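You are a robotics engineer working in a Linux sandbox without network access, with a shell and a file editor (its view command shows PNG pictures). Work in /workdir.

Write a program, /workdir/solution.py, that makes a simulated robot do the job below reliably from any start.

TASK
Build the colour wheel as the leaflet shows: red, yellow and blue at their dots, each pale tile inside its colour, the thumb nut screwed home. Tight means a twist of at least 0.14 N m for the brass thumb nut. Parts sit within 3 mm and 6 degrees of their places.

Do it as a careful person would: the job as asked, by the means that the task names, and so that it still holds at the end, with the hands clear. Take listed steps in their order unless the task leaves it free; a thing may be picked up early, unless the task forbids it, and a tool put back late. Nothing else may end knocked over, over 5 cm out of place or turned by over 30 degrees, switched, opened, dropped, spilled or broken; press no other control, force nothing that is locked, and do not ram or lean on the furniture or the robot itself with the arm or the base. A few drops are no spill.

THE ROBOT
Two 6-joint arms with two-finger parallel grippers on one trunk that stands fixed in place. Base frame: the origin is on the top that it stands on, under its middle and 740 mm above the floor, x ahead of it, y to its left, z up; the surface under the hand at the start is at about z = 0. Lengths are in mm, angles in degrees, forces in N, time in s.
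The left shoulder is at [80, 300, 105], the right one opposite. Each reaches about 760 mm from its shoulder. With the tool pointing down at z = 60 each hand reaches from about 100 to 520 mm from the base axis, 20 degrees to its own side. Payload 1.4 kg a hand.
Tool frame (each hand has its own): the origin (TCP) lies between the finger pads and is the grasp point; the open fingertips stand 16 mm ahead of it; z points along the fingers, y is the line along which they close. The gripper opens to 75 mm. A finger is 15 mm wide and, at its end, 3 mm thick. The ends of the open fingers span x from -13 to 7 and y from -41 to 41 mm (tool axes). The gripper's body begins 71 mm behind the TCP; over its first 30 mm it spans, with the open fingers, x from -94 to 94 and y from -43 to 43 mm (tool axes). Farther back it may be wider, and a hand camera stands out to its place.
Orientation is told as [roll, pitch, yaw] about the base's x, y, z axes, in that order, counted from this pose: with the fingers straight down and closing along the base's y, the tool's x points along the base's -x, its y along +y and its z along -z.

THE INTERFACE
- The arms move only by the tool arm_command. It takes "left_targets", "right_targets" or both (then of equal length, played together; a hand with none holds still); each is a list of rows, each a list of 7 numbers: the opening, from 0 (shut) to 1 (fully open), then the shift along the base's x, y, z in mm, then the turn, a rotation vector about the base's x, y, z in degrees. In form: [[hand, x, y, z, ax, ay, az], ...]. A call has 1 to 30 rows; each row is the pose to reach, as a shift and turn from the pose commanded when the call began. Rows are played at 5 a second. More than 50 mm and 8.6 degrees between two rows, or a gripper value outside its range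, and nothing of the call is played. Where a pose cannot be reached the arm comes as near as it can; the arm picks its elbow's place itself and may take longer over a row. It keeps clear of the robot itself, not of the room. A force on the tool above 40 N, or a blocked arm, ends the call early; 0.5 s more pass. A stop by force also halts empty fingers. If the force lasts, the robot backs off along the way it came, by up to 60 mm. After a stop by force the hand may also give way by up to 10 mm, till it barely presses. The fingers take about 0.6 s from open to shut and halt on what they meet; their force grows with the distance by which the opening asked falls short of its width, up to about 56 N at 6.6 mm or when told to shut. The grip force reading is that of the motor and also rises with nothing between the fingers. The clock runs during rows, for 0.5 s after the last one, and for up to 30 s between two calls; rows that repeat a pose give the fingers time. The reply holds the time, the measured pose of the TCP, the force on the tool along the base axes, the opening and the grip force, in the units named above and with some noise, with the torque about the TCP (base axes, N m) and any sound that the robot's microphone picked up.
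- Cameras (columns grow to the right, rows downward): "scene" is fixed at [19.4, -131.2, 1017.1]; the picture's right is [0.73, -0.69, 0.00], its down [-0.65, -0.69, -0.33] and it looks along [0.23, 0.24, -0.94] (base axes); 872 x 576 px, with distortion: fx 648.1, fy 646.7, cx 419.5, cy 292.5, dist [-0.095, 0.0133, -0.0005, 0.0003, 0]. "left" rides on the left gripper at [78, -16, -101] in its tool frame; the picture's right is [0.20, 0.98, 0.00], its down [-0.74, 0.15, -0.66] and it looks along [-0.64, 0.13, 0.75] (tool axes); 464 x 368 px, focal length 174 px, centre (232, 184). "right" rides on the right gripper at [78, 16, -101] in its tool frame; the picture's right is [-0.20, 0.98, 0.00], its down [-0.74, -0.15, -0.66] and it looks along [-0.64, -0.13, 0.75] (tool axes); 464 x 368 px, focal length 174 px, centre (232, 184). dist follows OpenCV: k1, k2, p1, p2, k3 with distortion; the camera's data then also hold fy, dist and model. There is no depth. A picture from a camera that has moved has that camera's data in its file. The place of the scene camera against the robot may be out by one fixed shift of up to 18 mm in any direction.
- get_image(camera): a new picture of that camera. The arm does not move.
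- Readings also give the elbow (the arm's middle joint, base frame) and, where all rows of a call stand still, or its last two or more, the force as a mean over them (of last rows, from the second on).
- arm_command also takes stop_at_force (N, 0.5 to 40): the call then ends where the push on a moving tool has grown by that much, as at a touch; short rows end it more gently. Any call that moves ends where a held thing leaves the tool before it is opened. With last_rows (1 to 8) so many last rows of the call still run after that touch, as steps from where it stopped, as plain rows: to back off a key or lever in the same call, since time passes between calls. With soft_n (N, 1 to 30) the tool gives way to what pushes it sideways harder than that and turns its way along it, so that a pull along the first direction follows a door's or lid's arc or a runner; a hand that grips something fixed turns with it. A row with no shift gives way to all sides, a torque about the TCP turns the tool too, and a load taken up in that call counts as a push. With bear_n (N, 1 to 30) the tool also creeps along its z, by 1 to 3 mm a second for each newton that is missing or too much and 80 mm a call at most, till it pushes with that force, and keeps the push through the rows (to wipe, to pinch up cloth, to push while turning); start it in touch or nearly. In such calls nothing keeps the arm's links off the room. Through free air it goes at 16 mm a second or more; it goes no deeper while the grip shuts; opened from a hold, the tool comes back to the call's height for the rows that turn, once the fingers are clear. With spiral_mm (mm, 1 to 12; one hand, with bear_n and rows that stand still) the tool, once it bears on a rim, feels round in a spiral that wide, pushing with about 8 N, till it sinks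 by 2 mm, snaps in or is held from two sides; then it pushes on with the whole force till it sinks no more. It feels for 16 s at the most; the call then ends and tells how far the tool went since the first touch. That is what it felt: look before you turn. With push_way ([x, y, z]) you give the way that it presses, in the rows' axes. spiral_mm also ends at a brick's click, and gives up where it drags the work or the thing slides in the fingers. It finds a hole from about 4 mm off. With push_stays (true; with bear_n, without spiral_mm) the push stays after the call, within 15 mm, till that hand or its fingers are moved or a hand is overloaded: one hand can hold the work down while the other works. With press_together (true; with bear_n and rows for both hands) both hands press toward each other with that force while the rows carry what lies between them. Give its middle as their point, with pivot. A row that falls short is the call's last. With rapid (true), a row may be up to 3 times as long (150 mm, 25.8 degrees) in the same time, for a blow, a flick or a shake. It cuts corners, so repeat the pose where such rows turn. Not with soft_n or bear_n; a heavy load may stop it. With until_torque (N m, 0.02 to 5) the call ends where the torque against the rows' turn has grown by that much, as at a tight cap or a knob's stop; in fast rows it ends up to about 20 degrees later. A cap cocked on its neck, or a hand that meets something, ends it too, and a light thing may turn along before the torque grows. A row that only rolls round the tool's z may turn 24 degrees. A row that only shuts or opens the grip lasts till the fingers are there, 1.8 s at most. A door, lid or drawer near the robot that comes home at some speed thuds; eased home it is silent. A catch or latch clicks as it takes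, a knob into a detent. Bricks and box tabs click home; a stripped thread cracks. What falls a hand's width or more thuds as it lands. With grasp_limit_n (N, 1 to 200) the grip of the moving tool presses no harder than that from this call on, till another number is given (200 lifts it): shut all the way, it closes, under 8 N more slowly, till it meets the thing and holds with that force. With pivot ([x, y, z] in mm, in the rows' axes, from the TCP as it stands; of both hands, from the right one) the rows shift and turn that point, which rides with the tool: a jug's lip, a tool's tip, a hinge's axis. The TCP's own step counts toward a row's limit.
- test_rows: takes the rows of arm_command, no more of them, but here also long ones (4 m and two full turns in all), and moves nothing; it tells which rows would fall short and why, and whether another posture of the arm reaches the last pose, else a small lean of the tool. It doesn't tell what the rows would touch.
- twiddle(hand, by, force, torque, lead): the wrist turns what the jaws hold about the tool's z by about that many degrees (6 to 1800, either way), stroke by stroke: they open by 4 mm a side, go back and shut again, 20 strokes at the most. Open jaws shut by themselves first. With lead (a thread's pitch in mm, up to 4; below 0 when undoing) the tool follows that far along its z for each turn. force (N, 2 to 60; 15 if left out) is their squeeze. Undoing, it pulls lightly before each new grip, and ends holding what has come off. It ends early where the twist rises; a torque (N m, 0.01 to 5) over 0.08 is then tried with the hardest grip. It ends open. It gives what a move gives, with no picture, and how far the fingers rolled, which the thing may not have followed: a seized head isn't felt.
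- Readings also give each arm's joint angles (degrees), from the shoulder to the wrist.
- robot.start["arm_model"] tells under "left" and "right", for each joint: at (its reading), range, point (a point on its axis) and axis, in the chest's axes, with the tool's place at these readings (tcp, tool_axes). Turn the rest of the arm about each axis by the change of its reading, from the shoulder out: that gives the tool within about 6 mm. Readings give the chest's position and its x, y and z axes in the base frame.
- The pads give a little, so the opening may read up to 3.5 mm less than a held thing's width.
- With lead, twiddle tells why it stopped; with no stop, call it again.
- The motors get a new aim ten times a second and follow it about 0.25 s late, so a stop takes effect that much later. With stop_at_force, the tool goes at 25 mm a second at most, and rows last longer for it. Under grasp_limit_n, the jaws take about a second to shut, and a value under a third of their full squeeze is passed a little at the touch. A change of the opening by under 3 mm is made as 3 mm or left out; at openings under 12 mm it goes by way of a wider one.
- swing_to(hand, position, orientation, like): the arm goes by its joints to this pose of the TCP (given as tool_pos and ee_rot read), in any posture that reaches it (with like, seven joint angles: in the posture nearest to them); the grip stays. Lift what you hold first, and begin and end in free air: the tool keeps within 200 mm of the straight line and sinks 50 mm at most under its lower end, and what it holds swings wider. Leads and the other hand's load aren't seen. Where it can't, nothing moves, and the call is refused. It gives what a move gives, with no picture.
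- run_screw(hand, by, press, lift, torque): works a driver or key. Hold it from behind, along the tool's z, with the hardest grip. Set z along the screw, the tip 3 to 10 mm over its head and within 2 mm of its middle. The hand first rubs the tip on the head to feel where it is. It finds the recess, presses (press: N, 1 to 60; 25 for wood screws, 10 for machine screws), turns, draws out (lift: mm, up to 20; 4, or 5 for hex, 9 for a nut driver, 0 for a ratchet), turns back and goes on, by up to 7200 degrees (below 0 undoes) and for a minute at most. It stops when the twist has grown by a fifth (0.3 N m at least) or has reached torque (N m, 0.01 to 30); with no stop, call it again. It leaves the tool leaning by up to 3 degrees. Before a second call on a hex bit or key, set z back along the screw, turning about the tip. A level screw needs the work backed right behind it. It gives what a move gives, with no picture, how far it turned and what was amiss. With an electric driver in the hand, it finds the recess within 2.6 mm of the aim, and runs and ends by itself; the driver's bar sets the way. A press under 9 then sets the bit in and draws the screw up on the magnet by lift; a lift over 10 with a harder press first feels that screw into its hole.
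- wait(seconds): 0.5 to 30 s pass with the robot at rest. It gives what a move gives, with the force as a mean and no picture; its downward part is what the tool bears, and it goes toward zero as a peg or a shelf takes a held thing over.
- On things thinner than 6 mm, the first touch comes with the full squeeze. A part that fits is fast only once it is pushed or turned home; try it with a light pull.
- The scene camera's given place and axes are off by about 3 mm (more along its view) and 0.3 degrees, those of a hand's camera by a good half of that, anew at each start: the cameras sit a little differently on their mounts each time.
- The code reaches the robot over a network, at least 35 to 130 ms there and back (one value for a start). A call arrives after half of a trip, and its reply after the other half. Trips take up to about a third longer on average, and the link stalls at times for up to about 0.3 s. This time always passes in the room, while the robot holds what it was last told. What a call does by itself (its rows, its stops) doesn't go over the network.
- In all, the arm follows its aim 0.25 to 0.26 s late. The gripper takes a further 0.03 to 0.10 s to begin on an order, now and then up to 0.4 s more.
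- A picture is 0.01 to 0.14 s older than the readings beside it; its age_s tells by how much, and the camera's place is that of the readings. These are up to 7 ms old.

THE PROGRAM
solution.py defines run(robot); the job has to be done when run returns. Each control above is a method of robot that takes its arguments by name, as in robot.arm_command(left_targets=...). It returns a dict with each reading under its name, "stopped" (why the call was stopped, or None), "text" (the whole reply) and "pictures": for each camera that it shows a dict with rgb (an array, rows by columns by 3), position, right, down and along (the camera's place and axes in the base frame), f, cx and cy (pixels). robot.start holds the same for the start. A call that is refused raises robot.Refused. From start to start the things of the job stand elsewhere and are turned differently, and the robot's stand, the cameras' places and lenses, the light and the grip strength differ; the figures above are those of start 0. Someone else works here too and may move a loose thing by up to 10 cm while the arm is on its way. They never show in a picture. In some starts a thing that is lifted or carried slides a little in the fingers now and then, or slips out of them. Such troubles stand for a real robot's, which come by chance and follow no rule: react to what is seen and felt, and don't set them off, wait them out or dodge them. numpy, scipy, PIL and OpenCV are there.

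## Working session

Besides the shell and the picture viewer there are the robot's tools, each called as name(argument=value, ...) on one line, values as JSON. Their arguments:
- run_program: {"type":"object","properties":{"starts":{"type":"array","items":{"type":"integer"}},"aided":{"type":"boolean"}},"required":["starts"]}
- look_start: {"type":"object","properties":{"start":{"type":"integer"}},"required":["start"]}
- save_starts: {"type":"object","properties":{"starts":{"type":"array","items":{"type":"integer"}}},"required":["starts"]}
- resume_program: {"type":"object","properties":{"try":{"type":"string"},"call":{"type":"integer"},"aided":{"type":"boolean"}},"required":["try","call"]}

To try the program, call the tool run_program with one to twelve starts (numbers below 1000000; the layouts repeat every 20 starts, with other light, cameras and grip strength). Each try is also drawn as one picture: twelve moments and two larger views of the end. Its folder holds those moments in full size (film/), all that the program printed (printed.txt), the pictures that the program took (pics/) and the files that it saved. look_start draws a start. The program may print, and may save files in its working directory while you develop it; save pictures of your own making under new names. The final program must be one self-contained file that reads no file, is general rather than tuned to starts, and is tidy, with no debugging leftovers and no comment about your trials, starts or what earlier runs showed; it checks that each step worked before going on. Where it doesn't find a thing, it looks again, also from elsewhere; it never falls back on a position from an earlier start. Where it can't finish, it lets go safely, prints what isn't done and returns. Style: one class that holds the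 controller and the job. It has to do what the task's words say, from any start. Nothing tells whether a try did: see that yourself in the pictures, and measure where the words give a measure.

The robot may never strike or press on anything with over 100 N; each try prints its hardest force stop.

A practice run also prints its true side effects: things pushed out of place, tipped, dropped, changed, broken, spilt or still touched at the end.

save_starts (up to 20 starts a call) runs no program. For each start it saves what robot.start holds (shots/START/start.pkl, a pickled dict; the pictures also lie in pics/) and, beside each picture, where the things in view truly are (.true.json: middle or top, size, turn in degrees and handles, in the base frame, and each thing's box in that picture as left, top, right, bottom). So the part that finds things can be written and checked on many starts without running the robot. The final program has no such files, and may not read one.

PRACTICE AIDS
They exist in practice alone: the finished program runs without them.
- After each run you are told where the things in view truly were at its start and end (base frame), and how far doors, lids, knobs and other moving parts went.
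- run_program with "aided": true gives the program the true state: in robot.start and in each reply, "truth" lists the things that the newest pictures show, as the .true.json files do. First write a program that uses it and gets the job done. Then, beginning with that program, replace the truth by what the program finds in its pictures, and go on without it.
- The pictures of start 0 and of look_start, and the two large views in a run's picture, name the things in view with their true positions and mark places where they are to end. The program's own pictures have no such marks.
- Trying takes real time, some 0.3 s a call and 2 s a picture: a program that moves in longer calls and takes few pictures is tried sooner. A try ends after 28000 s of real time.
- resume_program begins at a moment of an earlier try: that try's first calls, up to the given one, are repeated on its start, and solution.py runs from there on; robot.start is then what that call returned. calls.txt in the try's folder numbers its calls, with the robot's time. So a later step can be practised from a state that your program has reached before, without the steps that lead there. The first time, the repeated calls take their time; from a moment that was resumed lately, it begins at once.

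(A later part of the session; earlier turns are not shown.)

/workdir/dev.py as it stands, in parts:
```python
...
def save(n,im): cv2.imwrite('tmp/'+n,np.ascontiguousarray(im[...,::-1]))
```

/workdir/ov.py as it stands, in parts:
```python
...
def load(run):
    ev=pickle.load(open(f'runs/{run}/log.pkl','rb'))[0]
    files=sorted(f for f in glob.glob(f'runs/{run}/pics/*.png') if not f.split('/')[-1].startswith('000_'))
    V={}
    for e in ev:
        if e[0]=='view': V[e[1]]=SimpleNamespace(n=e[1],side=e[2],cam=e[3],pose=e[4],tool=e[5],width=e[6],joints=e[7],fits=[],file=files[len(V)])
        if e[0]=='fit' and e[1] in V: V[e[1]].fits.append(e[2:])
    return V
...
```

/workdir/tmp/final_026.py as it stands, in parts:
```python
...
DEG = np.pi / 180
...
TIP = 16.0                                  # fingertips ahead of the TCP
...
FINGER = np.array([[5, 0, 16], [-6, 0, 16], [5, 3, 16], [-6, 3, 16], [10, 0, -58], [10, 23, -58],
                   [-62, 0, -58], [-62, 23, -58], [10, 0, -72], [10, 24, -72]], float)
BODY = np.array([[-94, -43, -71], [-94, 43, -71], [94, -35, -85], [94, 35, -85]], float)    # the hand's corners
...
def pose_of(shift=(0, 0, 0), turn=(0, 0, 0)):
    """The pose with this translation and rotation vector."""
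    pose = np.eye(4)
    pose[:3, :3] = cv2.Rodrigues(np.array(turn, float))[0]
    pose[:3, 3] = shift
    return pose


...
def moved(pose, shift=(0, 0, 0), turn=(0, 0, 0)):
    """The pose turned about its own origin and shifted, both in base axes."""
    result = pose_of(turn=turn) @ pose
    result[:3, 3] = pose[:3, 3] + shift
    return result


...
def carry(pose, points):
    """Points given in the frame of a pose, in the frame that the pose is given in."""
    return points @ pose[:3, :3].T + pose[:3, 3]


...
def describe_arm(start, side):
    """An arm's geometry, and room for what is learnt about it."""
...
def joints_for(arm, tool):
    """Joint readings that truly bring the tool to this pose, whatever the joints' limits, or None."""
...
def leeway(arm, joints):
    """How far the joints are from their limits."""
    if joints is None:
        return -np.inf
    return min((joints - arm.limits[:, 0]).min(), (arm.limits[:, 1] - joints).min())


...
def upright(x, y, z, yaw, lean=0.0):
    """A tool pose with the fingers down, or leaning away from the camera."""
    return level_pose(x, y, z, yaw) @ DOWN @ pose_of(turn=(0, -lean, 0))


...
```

```bash
cd /workdir && cat > tmp/sheet.py <<'E'
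import sys,glob,os
from PIL import Image, ImageDraw
run,a,b=sys.argv[1],int(sys.argv[2]),int(sys.argv[3])
box=tuple(map(int,sys.argv[4].split(','))) if len(sys.argv)>4 else (116,80,348,230)
fs=[f for f in sorted(glob.glob(f'runs/{run}/pics/*.png')) if a<=int(os.path.basename(f).split('_')[0])<=b and 'scene' not in f]
W=348;H=int(W*(box[3]-box[1])/(box[2]-box[0]));C=4
sheet=Image.new('RGB',(W*C,H*((len(fs)+C-1)//C)))
for k,f in enumerate(fs):
    im=Image.open(f).convert('RGB').crop(box).resize((W,H),Image.BICUBIC)
    ImageDraw.Draw(im).text((4,4),os.path.basename(f)[:-4],fill=(255,0,0))
    sheet.paste(im,((k%C)*W,(k//C)*H))
sheet.save(sys.argv[5] if len(sys.argv)>5 else 'tmp/a.png')
E
python3 tmp/sheet.py 026_start24014 365 448; python3 tmp/sheet.py 026_start24014 455 576 116,80,348,230 tmp/b.png
```

```text
(no output)
```

View /workdir/tmp/a.png

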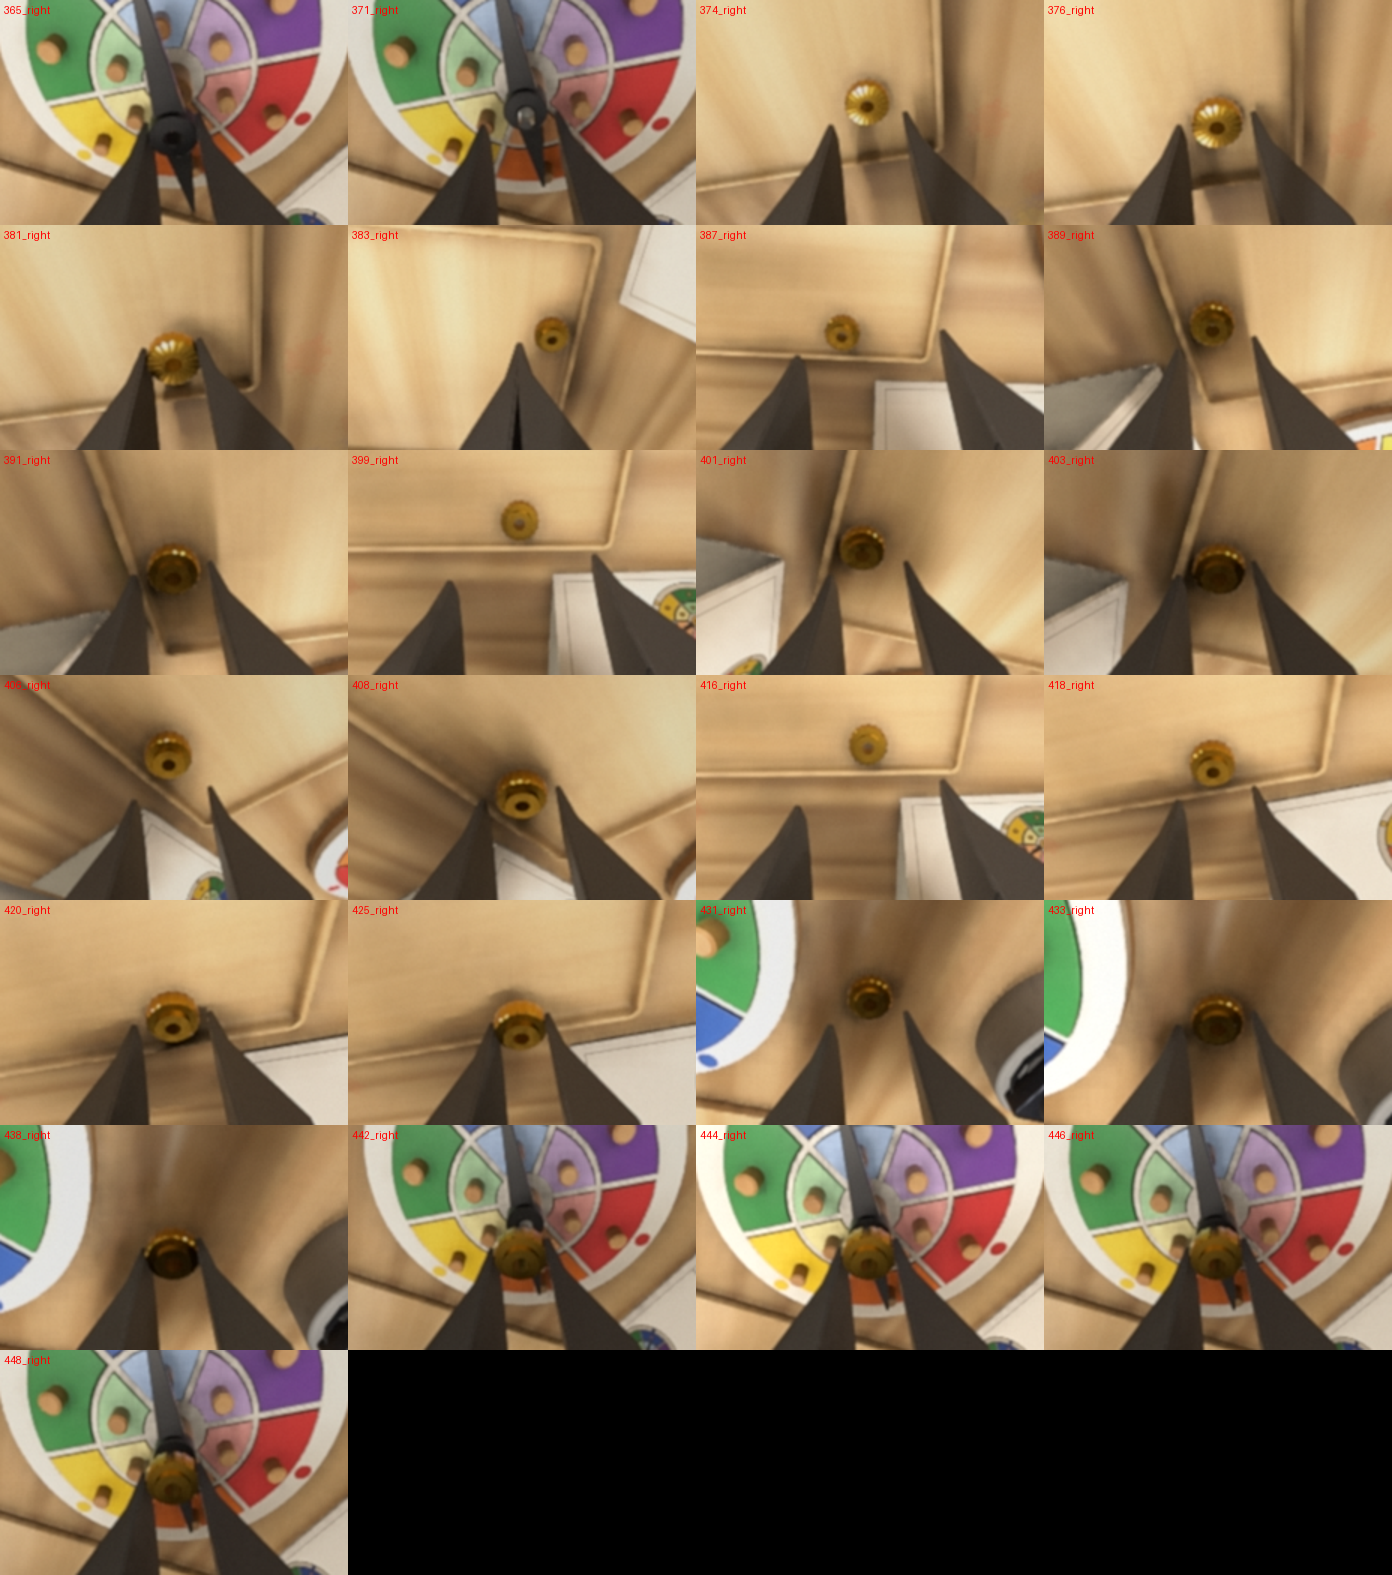

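View /workdir/tmp/b.png

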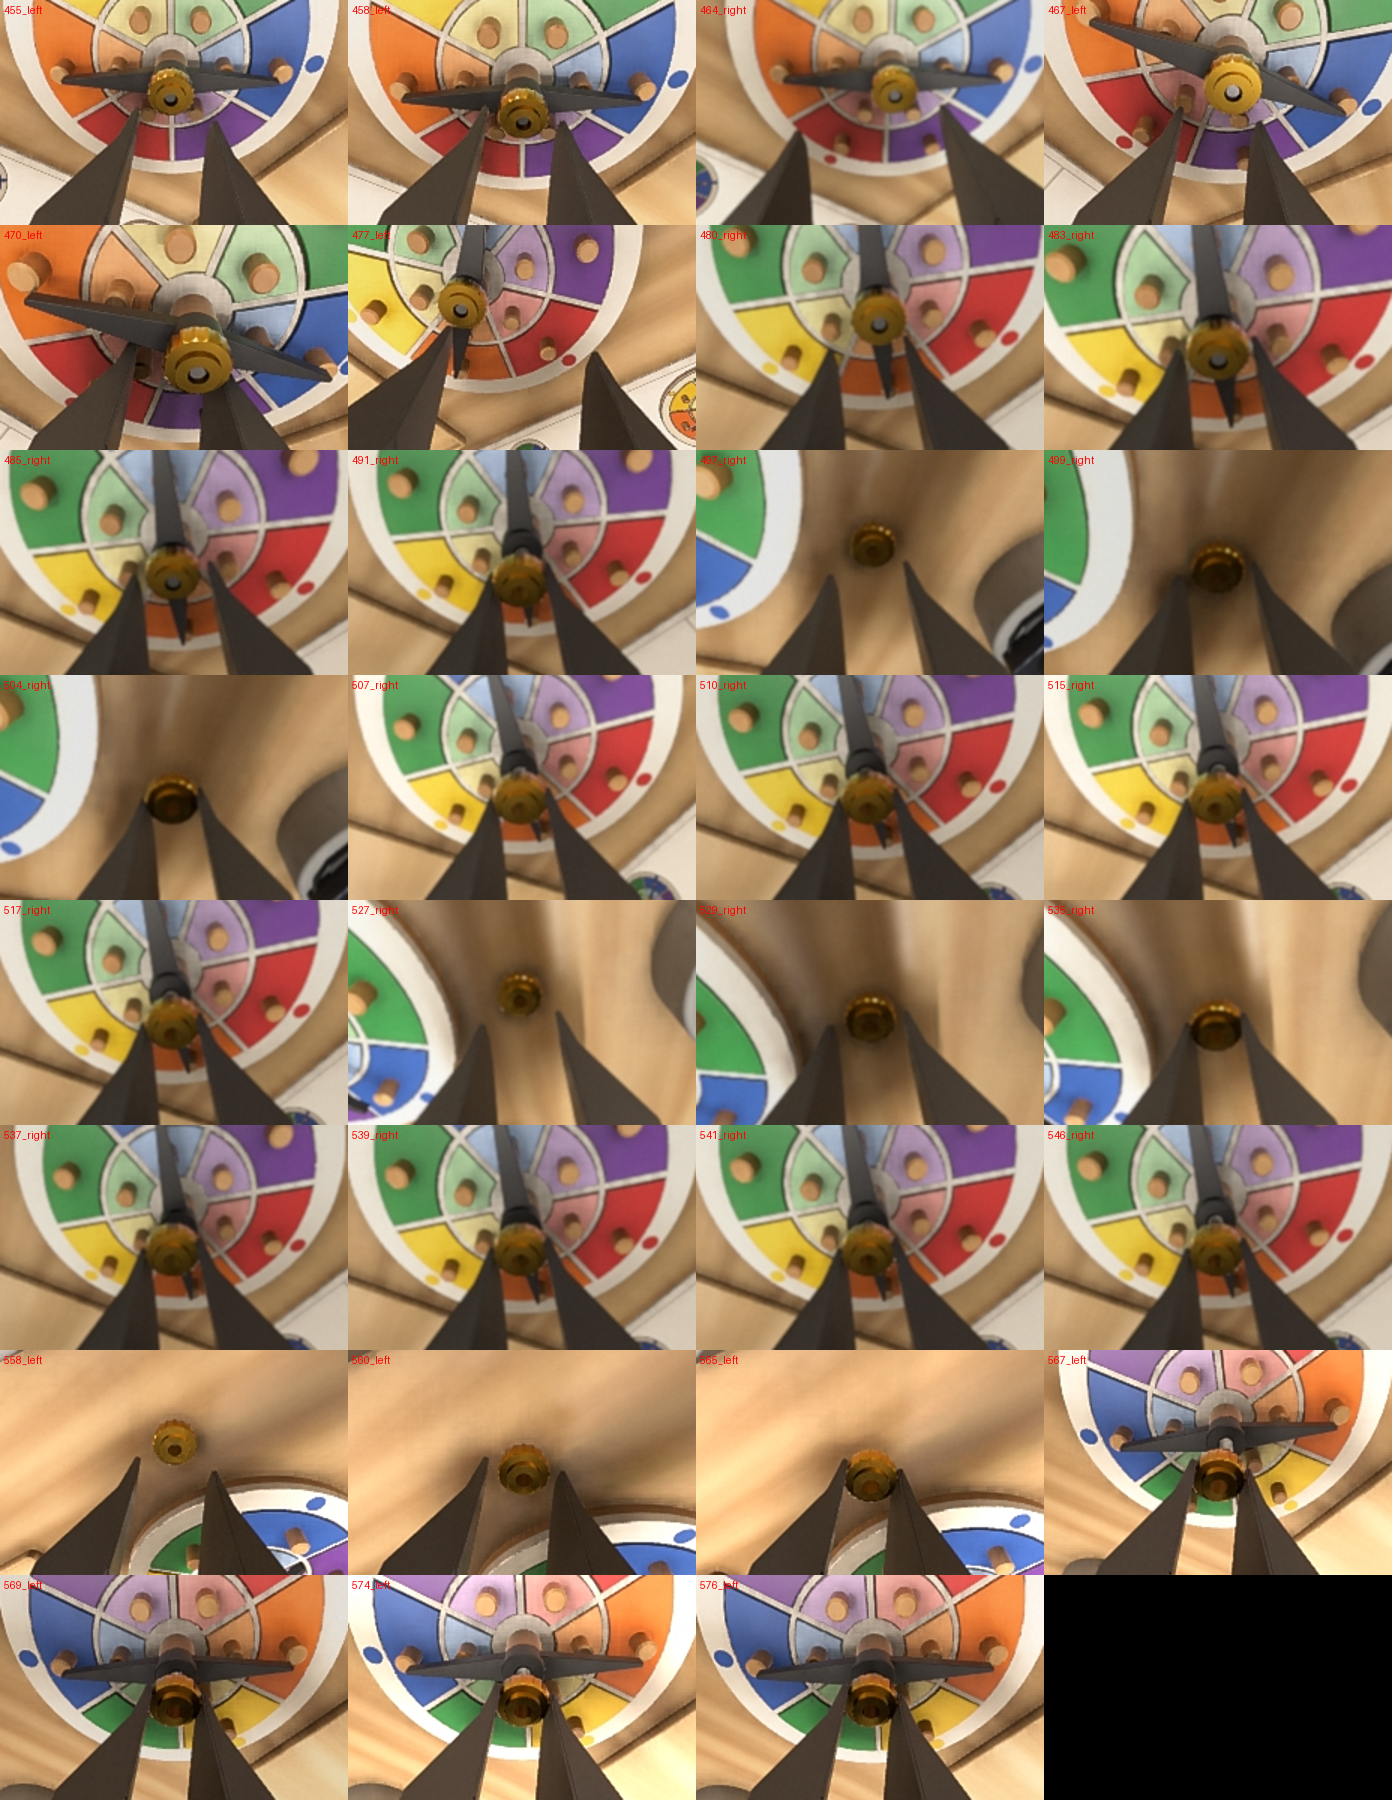

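```bash
cd /workdir && python3 tmp/sheet.py 026_start24014 584 693 96,60,368,230; python3 tmp/sheet.py 026_start24014 697 790 46,20,418,250 tmp/b.png; python3 - <<'E'
L=[l.split() for l in open('runs/026_start24014/calls.txt')]
prev=0;out=[]
for l in L:
    t=float(l[1]); 
    out.append(f"{l[0]}:{'I' if l[3]=='get_image' else 'A'}{t-prev:.1f}")
    prev=t
for i in range(560,len(out),14): print('%6s'%L[i][1],' '.join(out[i:i+14]))
E
```

```text
1266.7 561:I0.1 562:A3.6 563:I0.1 564:A2.8 565:A2.8 566:A1.2 567:A1.4 568:I0.0 569:A6.7 570:A3.8 571:I0.1 572:A3.0 573:I0.1 574:A2.8
1295.2 575:I0.1 576:A6.6 577:A2.4 578:A1.2 579:A2.9 580:I0.0 581:A6.7 582:A2.4 583:A1.1 584:A6.7 585:A4.0 586:A2.8 587:A1.6 588:A1.4
1340.7 589:A5.7 590:A5.1 591:I0.1 592:A3.4 593:I0.1 594:A2.8 595:A2.8 596:A1.2 597:A1.6 598:I0.0 599:A4.1 600:I0.1 601:A3.0 602:I0.1
1371.8 603:A6.7 604:A2.3 605:A1.2 606:A2.8 607:I0.1 608:A2.8 609:I0.1 610:A6.6 611:A2.4 612:A1.2 613:A1.6 614:A5.6 615:A1.6 616:I0.1
1402.2 617:A2.0 618:A3.4 619:I0.1 620:A3.0 621:A1.2 622:A4.8 623:A4.6 624:I0.1 625:A3.7 626:I0.1 627:A3.3 628:A3.4 629:I0.1 630:A3.4
1433.5 631:I0.1 632:A3.2 633:I0.0 634:A2.8 635:A5.7 636:A5.0 637:I0.1 638:A3.4 639:I0.1 640:A2.8 641:A2.8 642:A1.3 643:A1.2 644:A1.4
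1466.3 645:A3.0 646:I0.1 647:A4.7 648:I0.1 649:A4.1 650:I0.1 651:A3.6 652:I0.1 653:A3.4 654:I0.1 655:A2.0 656:I0.1 657:A3.6 658:I0.0
1491.7 659:A3.4 660:I0.1 661:A3.4 662:I0.1 663:A4.1 664:I0.1 665:A6.3 666:A4.4 667:I0.1 668:A6.1 669:A7.2 670:A2.0 671:I0.0 672:A5.7
1531.4 673:I0.1 674:A2.8 675:I0.0 676:A3.7 677:I0.1 678:A3.2 679:I0.1 680:A3.9 681:I0.0 682:A4.0 683:I0.1 684:A4.7 685:A4.1 686:I0.1
1562.9 687:A4.7 688:A4.1 689:I0.1 690:A4.5 691:A4.1 692:I0.0 693:A5.9 694:I0.1 695:A5.2 696:I0.1 697:A5.2 698:A6.7 699:A3.4 700:I0.0
1605.8 701:A3.5 702:A3.6 703:I0.1 704:A3.3 705:I0.1 706:A3.4 707:I0.1 708:A7.1 709:A3.7 710:A4.3 711:I0.0 712:A4.8 713:I0.1 714:A3.0
1639.5 715:I0.1 716:A3.1 717:I0.1 718:A3.6 719:A3.2 720:I0.1 721:A3.6 722:I0.0 723:A3.4 724:I0.1 725:A3.3 726:I0.0 727:A3.1 728:A3.0
1666.2 729:I0.1 730:A3.0 731:I0.0 732:A3.0 733:I0.1 734:A3.2 735:I0.1 736:A4.1 737:I0.1 738:A3.8 739:I0.1 740:A3.1 741:I0.1 742:A4.2
1691.2 743:I0.1 744:A6.8 745:A2.0
```

View /workdir/tmp/a.png

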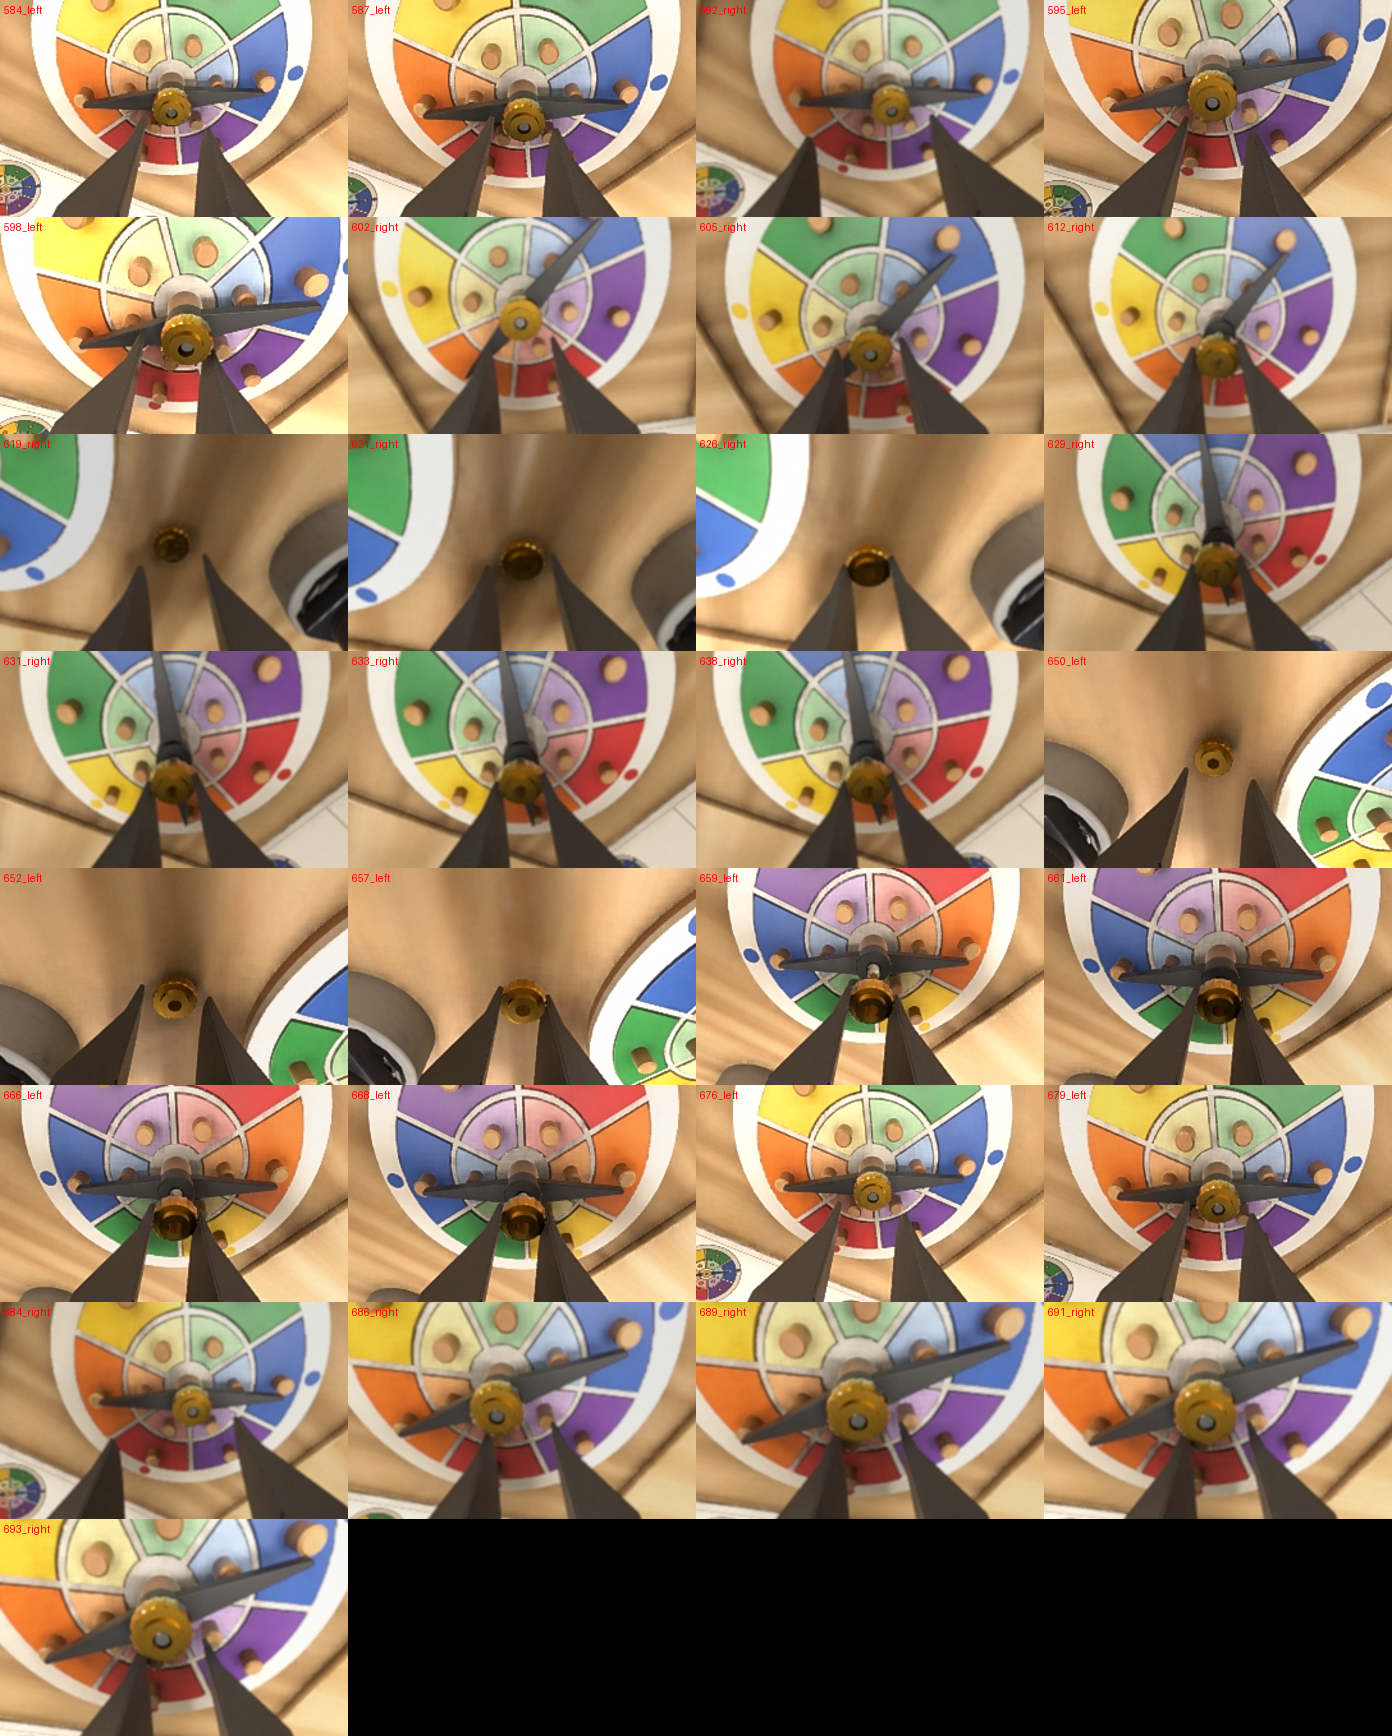

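View /workdir/tmp/b.png

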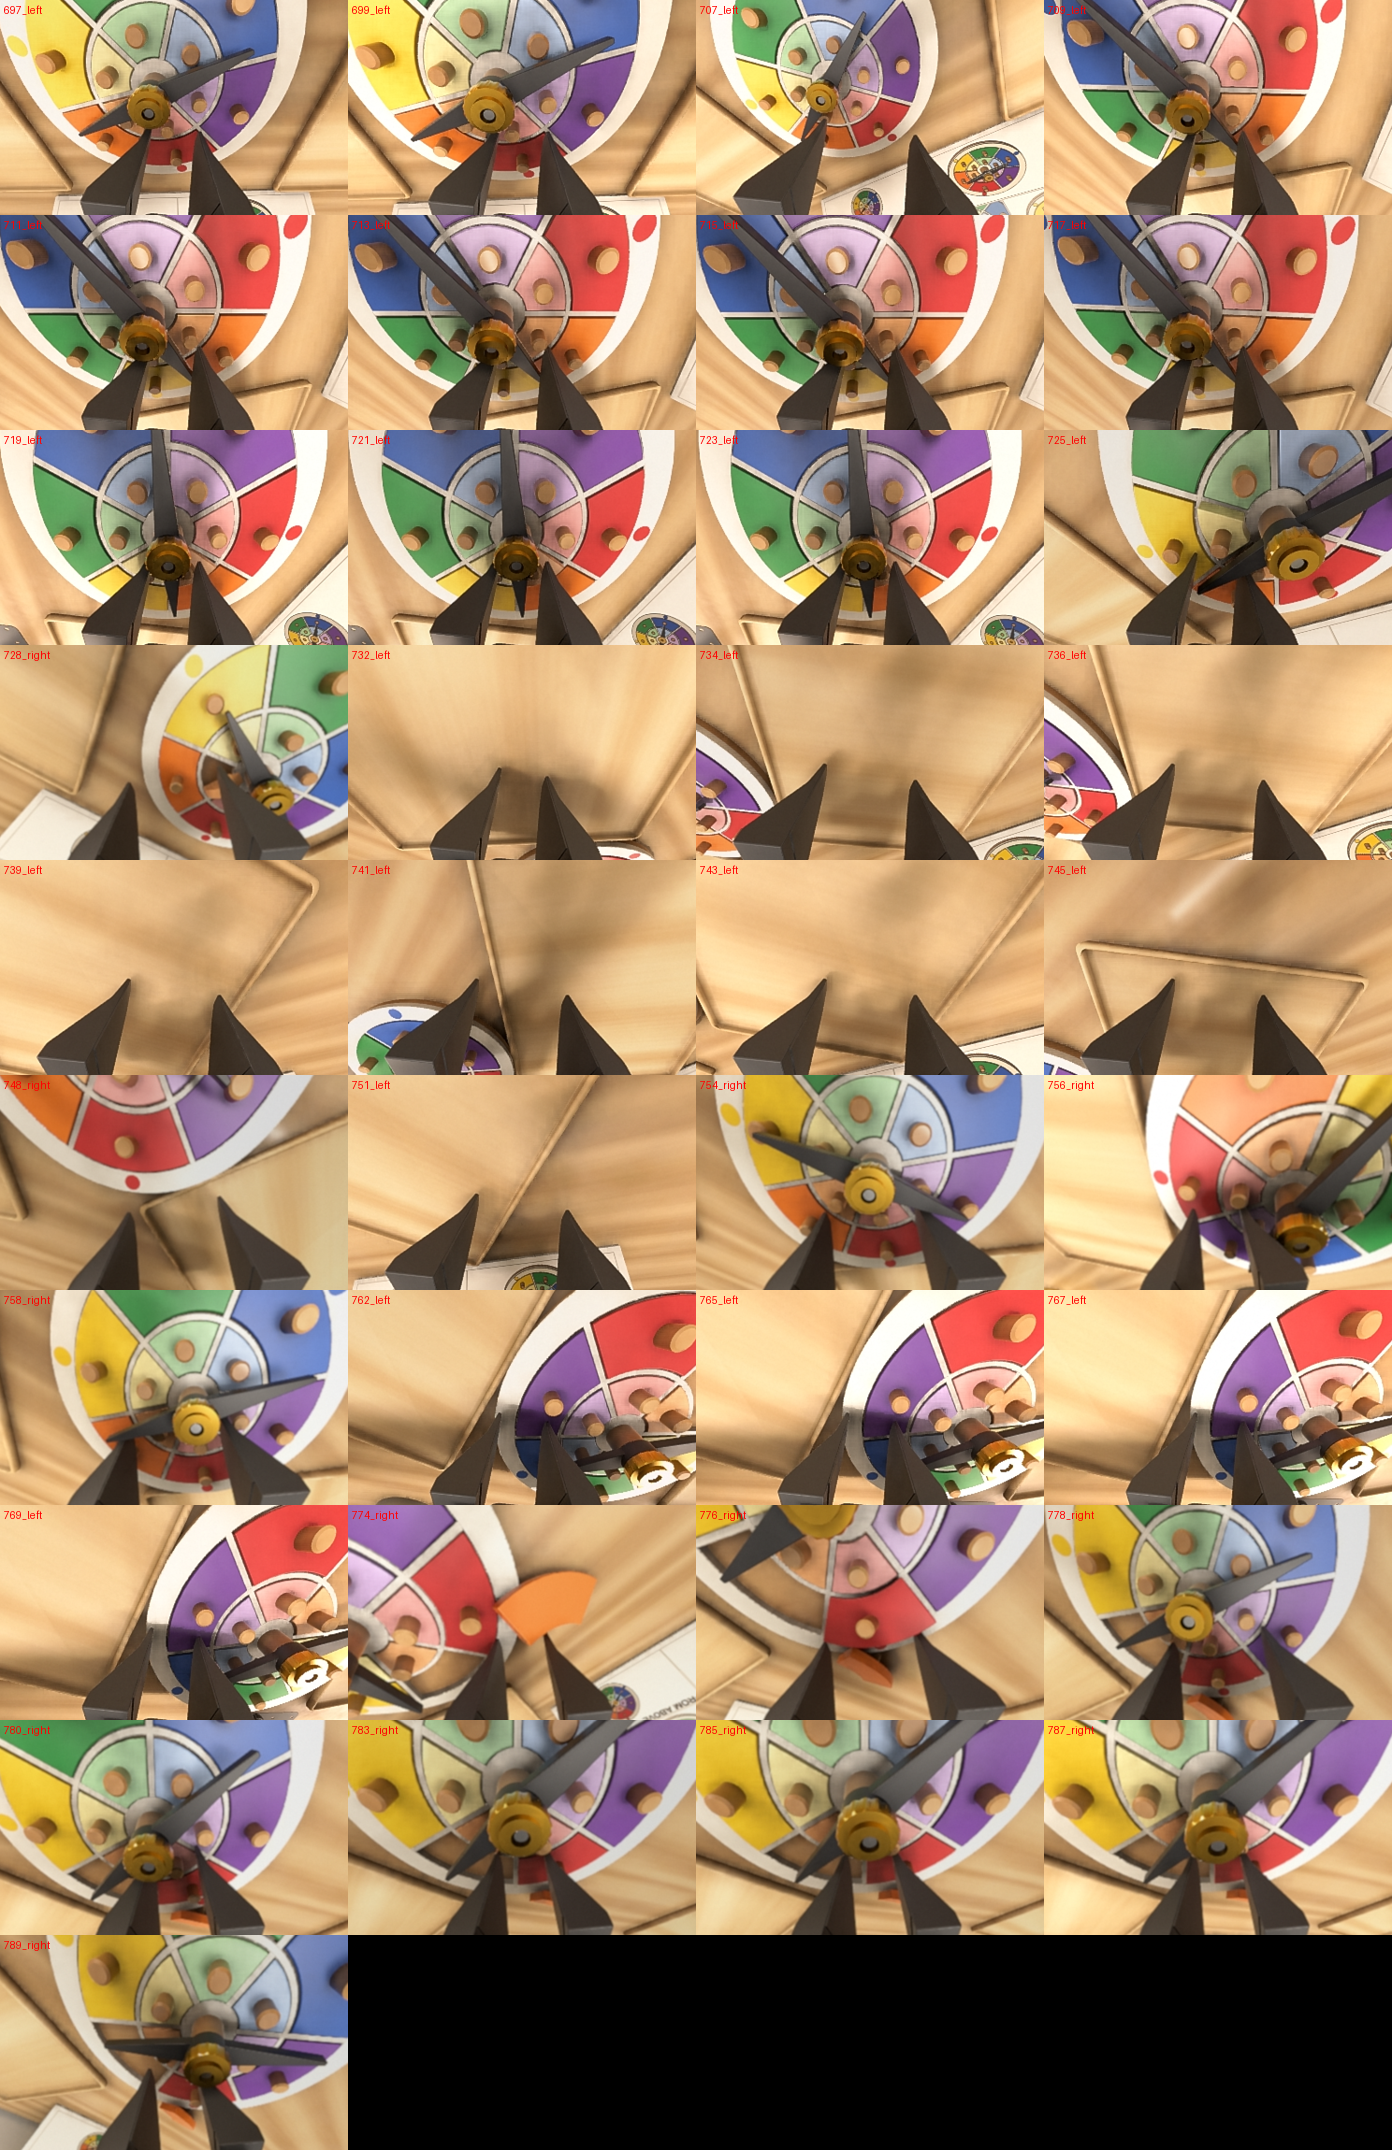

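```bash
cd /workdir && python3 - <<'E'
import pickle
ev,states,hist=pickle.load(open('runs/019_start3001/log.pkl','rb'))
print({k:v[0] for k,v in states.items()})
T=[h for h in hist if h][-1]
print(type(T)); 
for t in (T.get('things') if isinstance(T,dict) else T):
    if 'nut' in t['name'] or 'board' in t['name']: print(t)
E
grep -h "sunk\|SUNK" runs/015_start6*/notes.txt | cut -c1-160 | head -40; cat ov.py; cat tmp/chaos.py; grep -n "DEV" src/c_job.py | cut -c1-170
```

```text
{48: 'before large blue tile', 66: 'before large yellow tile', 83: 'before large red tile', 103: 'before large purple tile', 125: 'before large green tile', 148: 'before large orange tile', 167: 'before pale blue tile', 188: 'before pale yellow tile', 206: 'before pale red tile', 224: 'before pale purple tile', 241: 'before pale green tile', 261: 'before pale orange tile', 285: 'before spacer', 307: 'before pointer', 328: 'before thumb nut', 347: 'nut on', 433: 'tighten', 498: 'tighten'}
<class 'list'>
{'name': 'colour wheel board', 'centre': [338.0, -7.0, 34.0], 'size': [232.0, 232.0, 69.0], 'yaw': -92.0, 'tilt': 0, 'foot_top_z': [0.0, 69.0]}
{'name': 'brass thumb nut', 'centre': [338.0, -7.0, 65.0], 'size': [28.0, 28.0, 14.0], 'yaw': -55.0, 'tilt': 0, 'foot_top_z': [58.0, 72.0]}
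"""ov.py run pic... : overlay the logged fits, enlarged"""
import sys,pickle,glob
exec(open('src/a_head.py').read()+open('src/b_arm.py').read())
np.set_printoptions(precision=2,suppress=True,linewidth=190)
def load(run):
    ev=pickle.load(open(f'runs/{run}/log.pkl','rb'))[0]
    files=sorted(f for f in glob.glob(f'runs/{run}/pics/*.png') if not f.split('/')[-1].startswith('000_'))
    V={}
    for e in ev:
        if e[0]=='view': V[e[1]]=SimpleNamespace(n=e[1],side=e[2],cam=e[3],pose=e[4],tool=e[5],width=e[6],joints=e[7],fits=[],file=files[len(V)])
        if e[0]=='fit' and e[1] in V: V[e[1]].fits.append(e[2:])
    return V
def rgb(v): return cv2.imread(v.file)[...,::-1].copy()
def view_of(v): return make_view(dict(v.cam,rgb=rgb(v)),v.pose,v.tool,v.width+1,v.cam.get('white',np.ones(3)))
def draw(v,fits=None,box=(120,70,350,240),s=3,mark=True):
    view=view_of(v); im=cv2.resize(rgb(v),None,fx=s,fy=s,interpolation=cv2.INTER_CUBIC)
    for f in (v.fits if fits is None else fits) if mark else []:
        P=part_edges(globals()[f[0]],carry(inverse(f[1]),v.pose[:3,3]))[0] if f[0] else BOARD_EDGES[0]
        u=project(view,carry(f[1],P)); u=u[sample(view.hidden,u,1)==0]
        for p in (u+.5)*s-.5: cv2.circle(im,tuple(np.round(p*8).astype(int)),9,(0,255,255) if f[0] else (255,0,255),-1,cv2.LINE_AA,3)
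    im=im[box[1]*s:box[3]*s,box[0]*s:box[2]*s].copy(); cv2.putText(im,str(v.n),(5,22),0,.8,(255,0,0),2); return im
def sheet(ims,cols=2,name='tmp/a.png'):
    ims=ims+[ims[0]*0]*(-len(ims)%cols)
    cv2.imwrite(name,np.vstack([np.hstack(ims[k:k+cols]) for k in range(0,len(ims),cols)])[...,::-1])
if __name__=='__main__':
    V=load(sys.argv[1]); full='-f' in sys.argv; raw='-r' in sys.argv
    N=[int(a) for a in sys.argv[2:] if a[0]!='-']
    sheet([draw(V[n],box=(0,0,464,270),s=1,mark=not raw) if full else draw(V[n],mark=not raw) for n in N],3 if full else 2)
def MAIN(job):
    job.robot.drop = 0.07; job.shift = 0.05
    job.work()
88:        self.log('call', 'arm_command', arm, {arm.side + '_targets': rows, **options})  #DEV
212:        self.log('view', arm, picture, SimpleNamespace(pose=tool @ true_mount(arm)))  #DEV
223:        self.note('board', fit.share, fit.count, fit.pose[:3, 3], turn_of(fit.pose) / DEG)  #DEV
224:        self.log('fit', None, fit)  #DEV
231:            self.note('BOARD LOST')  #DEV
244:        self.note('SEEK BOARD')  #DEV
284:        self.note('calib', arm.side, arm.errors[:6] / DEG, arm.errors[6:9], arm.errors[12:], 'worst', abs(result.fun[:-15]).max(), 'board', arm.board[:3, 3], yaw_of(a
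306:            self.note('white', arm.white)  #DEV
351:            before = part.seen  #DEV
353:            if part.seen and before is not part.seen: self.log('fit', part.shape, part.seen); self.note('  saw', part.name, part.seen.worth, part.seen.pose[:3, 3], ya
364:        for fit in fits: self.note('  fallen?', fit.worth, fit.share, fit.pose[:3, 3], turn_of(fit.pose) / DEG, colour_misfit(part, fit.colours))  #DEV
366:        if part.seen: self.log('fit', part.shape, part.seen)  #DEV
378:        self.note('SEARCH', part.name)  #DEV
456:        self.note('PLAN', part.name, move[0].side, 'cost', cost, 'yaw', yaw_of(move[1] @ DOWN) / DEG, 'lean', tilt_of(move[1]) / DEG, 'relay', relay, move[2][:2, 3]) 
468:        self.note('refit', fit.share, fit.count, offset_of(inverse(thing.pose) @ fit.pose)[:3], 'z', fit.pose[2, 3], 'tilt', tilt_of(fit.pose) / DEG, colour[0], colou
469:        self.log('fit', part.shape, fit)  #DEV
485:            self.note('MOVED', part.name)  #DEV
497:        self.note('NO APPROACH')  #DEV
507:            self.note('BLOCKED', felt - lying[2, 3])  #DEV
515:        self.note('shut', self.width(arm), 'touched', touched, 'z', lying[2, 3], 'seen', part.seen.pose[2, 3], 'off', (grasp @ self.taken)[:3, 3])  #DEV
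535:            self.note('LOST', part.name, self.width(arm), pose[:3, 3])  #DEV
548:        loose = max((fit_edges(view, shape, tool @ pose_of((0, 0, dz)) @ self.grip, (2, 0.5, 5, 1, 8, 6), (6, 4, 2.5, 1.5, 1.5), tool @ self.taken, tool) for dz in (0
549:        self.log('fit', shape, fit)  #DEV
550:        self.note('grip', fit.share, fit.count, 'change', offset_of(inverse(tool @ self.taken) @ fit.pose) / [1, 1, 1, DEG, DEG, DEG], 'at', (inverse(tool) @ fit.pose
593:            self.note('lineup', miss / [1, 1, 1, DEG, DEG, DEG])  #DEV
602:        self.note('TIPPED', self.held.name, self.held_offset(arm, seat) / [1, 1, 1, DEG, DEG, DEG])  #DEV
613:        self.note('SLIPPED', self.held.name, top, self.held_offset(arm, seat) / [1, 1, 1, DEG, DEG, DEG])  #DEV
620:        self.note('LOWERED', self.held.name, self.held_offset(arm, seat) / [1, 1, 1, DEG, DEG, DEG])  #DEV
636:        self.note('PUT BACK', part.name)  #DEV
644:        self.log('fit', part.shape, fit)  #DEV
645:        self.note('seated', part.name, fit.share, fit.count, offset_of(inverse(arm.board @ part.seat) @ fit.pose) / [1, 1, 1, DEG, DEG, DEG], colour_misfit(part, [col
670:        self.log('fit', NUT, fit)  #DEV
671:        self.note('NUT seen', fit.share, fit.count, (inverse(seat) @ fit.pose)[:3, 3])  #DEV
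693:        self.note('nut turned', yaw_of(self.tool(arm) @ DOWN) / DEG, self.width(arm), self.reply[arm.side + '_force'], self.reply[arm.side + '_ft_torque'], (inverse(s
711:        self.note('NUT tight', tight, beyond, np.median(twists))  #DEV
717:        self.note('NUT stroke', arm.side, len(stroke))  #DEV
726:            if last: self.checkpoint('tighten')  #DEV
771:            if part.placed: continue  #DEV
772:            self.checkpoint('before ' + part.name)  #DEV
774:        self.checkpoint('nut on')  #DEV
796:            self.note('FAIL', trouble)  #DEV
```

```bash
cd /workdir && python3 - <<'E'
from PIL import Image, ImageDraw
names=[("026_start24014","470_left",(248,202)),("026_start24014","598_left",(242,158)),("026_start24014","652_left",(232,162)),("026_start24014","420_right",(232,158)),("026_start24014","376_right",(229,161)),("026_start24014","408_right",(232,160))]
import glob
f=sorted(glob.glob('runs/026_start23013/pics/*.png'))
print(f[-14:])
names+=[("026_start23013",f[-3].split('/')[-1][:-4],(232,165)),("026_start23013",f[-10].split('/')[-1][:-4],(232,165))]
sheet=Image.new('RGB',(4*400,800))
for k,(r,n,(x,y)) in enumerate(names):
    im=Image.open(f'runs/{r}/pics/{n}.png').convert('RGB').crop((x-40,y-50,x+40,y+30)).resize((400,400),Image.BICUBIC)
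    ImageDraw.Draw(im).text((4,4),n,fill=(255,0,0))
    sheet.paste(im,((k%4)*400,(k//4)*400))
sheet.save('tmp/a.png')
E
```

```text
['runs/026_start23013/pics/388_left.png', 'runs/026_start23013/pics/391_left.png', 'runs/026_start23013/pics/399_left.png', 'runs/026_start23013/pics/408_left.png', 'runs/026_start23013/pics/416_left.png', 'runs/026_start23013/pics/425_left.png', 'runs/026_start23013/pics/433_left.png', 'runs/026_start23013/pics/442_left.png', 'runs/026_start23013/pics/450_left.png', 'runs/026_start23013/pics/458_left.png', 'runs/026_start23013/pics/467_left.png', 'runs/026_start23013/pics/475_left.png', 'runs/026_start23013/pics/484_left.png', 'runs/026_start23013/pics/499_left.png']
```

View /workdir/tmp/a.png

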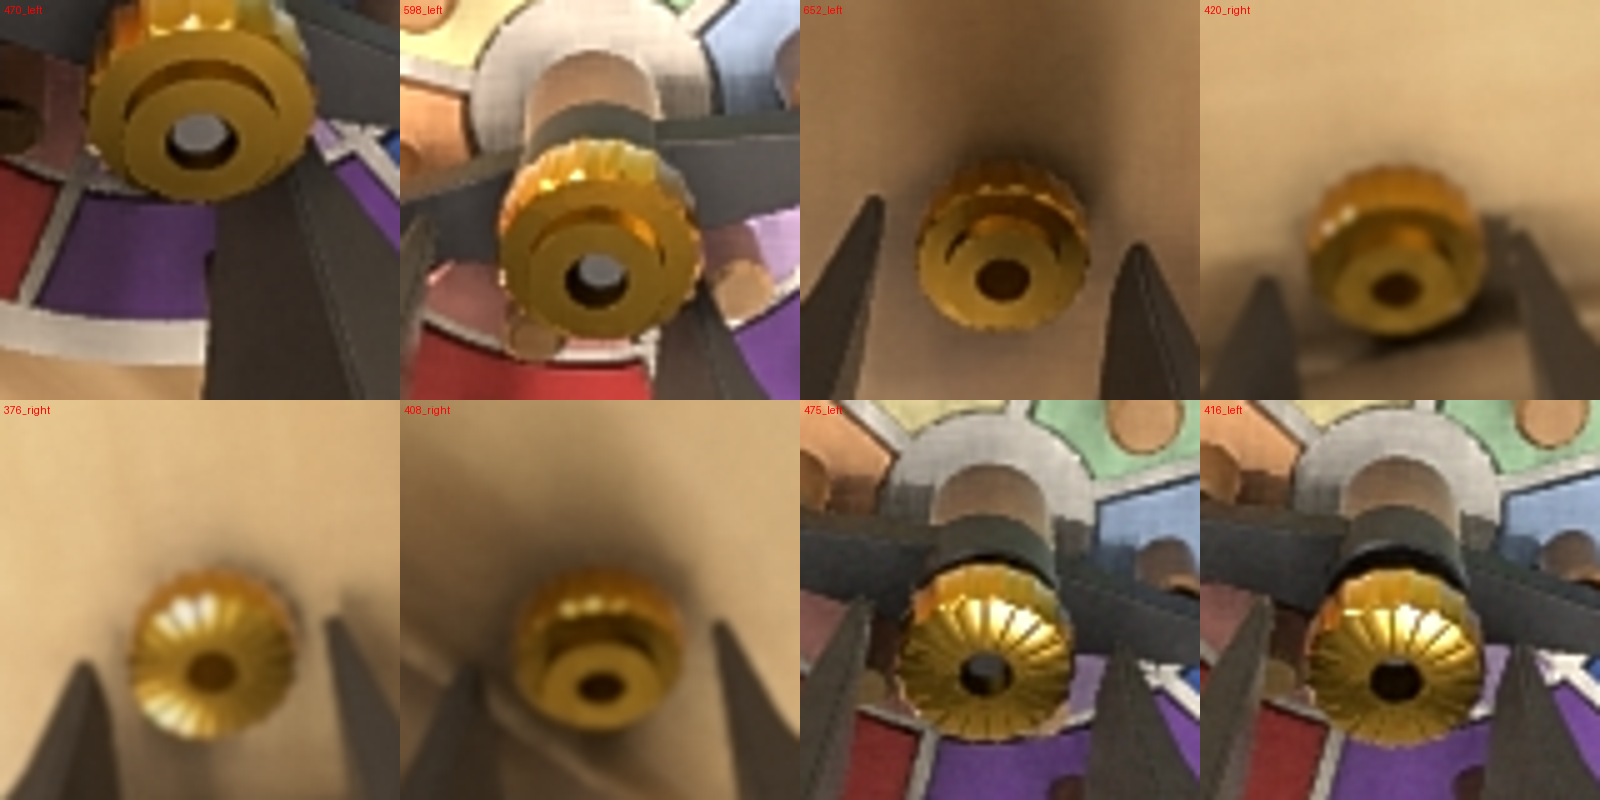

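```bash
cd /workdir && grep -h "SLIPPED thumb" runs/01[2-9]*/notes.txt | cut -c1-110 | awk '{print $7, $10}' | tr '\n' ';'; echo; python3 - <<'E'
import pickle
exec(open('tmp/final_026.py').read())
start=pickle.load(open('shots/0/start.pkl','rb'))
arms=[describe_arm(start,s) for s in('left','right')]
def hand(x,y,z,yaw,lean): return upright(x,y,z,yaw,lean)@pose_of((0,0,4-TIP))
arm=arms[1]
for x,y in ((300,-290),(350,-290),(350,-200),(350,-380),(380,-280)):
    out=[]
    for yaw in range(-180,180,15):
        l=[leeway(arm,joints_for(arm,moved(hand(x,y,z,yaw*DEG,lean*DEG),(0,0,dz))))/DEG for z,lean in((11,-35),(17,42)) for dz in (0,60)]
        if min(l)>0: out.append(f"{yaw}:{min(l):.0f}")
    print(x,y,out)
for z,lean in ((7.5,-35),(13,42),(13.5,-35),(10.8,42)):
    h=hand(0,0,z,0,lean*DEG); print(z,lean,carry(h,BODY).round(0).tolist(),carry(h,FINGER)[:,2].round(1), carry(h,np.array([78,0,-101.])).round(0))
E
```

```text
12.00 6.73;12.00 6.96;12.00 7.03;12.00 6.38;12.00 6.71;12.00 7.25;12.00 7.25;12.00 7.50;12.00 7.21;12.00 7.32;12.00 7.09;12.00 7.05;12.00 7.34;12.00 7.61;12.00 7.25;12.00 7.87;12.00 6.75;12.00 7.27;12.00 7.35;12.00 7.66;12.00 7.19;12.00 6.69;12.00 7.03;12.00 7.37;12.00 11.22;12.00 7.79;12.00 6.80;12.00 7.69;12.00 7.75;12.00 6.99;12.00 6.41;12.00 6.80;
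300 -290 ['-75:11', '-60:4', '60:3', '75:9', '90:5']
350 -290 ['-90:4', '-75:8', '-60:0', '75:6', '90:8']
350 -200 ['-75:3', '-60:8', '90:3', '105:12']
350 -380 ['-105:7', '-90:6', '60:7', '75:6']
380 -280 ['-90:4', '-75:7', '75:2', '90:12']
7.5 -35 [[125.0, -43.0, 22.0], [125.0, 43.0, 22.0], [-21.0, -35.0, 141.0], [-21.0, 35.0, 141.0]] [ 7.1  0.8  7.1  0.8 70.6 70.6 29.3 29.3 82.  82. ] [  1.   0. 145.]
13 42 [[14.0, -43.0, 138.0], [14.0, 43.0, 138.0], [-135.0, -35.0, 22.0], [-135.0, 35.0, 22.0]] [  6.7  14.    6.7  14.   58.3  58.3 106.5 106.5  68.7  68.7] [-134.    0.   45.]
13.5 -35 [[125.0, -43.0, 28.0], [125.0, 43.0, 28.0], [-21.0, -35.0, 147.0], [-21.0, 35.0, 147.0]] [13.1  6.8 13.1  6.8 76.6 76.6 35.3 35.3 88.  88. ] [  1.   0. 151.]
10.8 42 [[14.0, -43.0, 135.0], [14.0, 43.0, 135.0], [-135.0, -35.0, 20.0], [-135.0, 35.0, 20.0]] [  4.5  11.8   4.5  11.8  56.1  56.1 104.3 104.3  66.5  66.5] [-134.    0.   43.]
```

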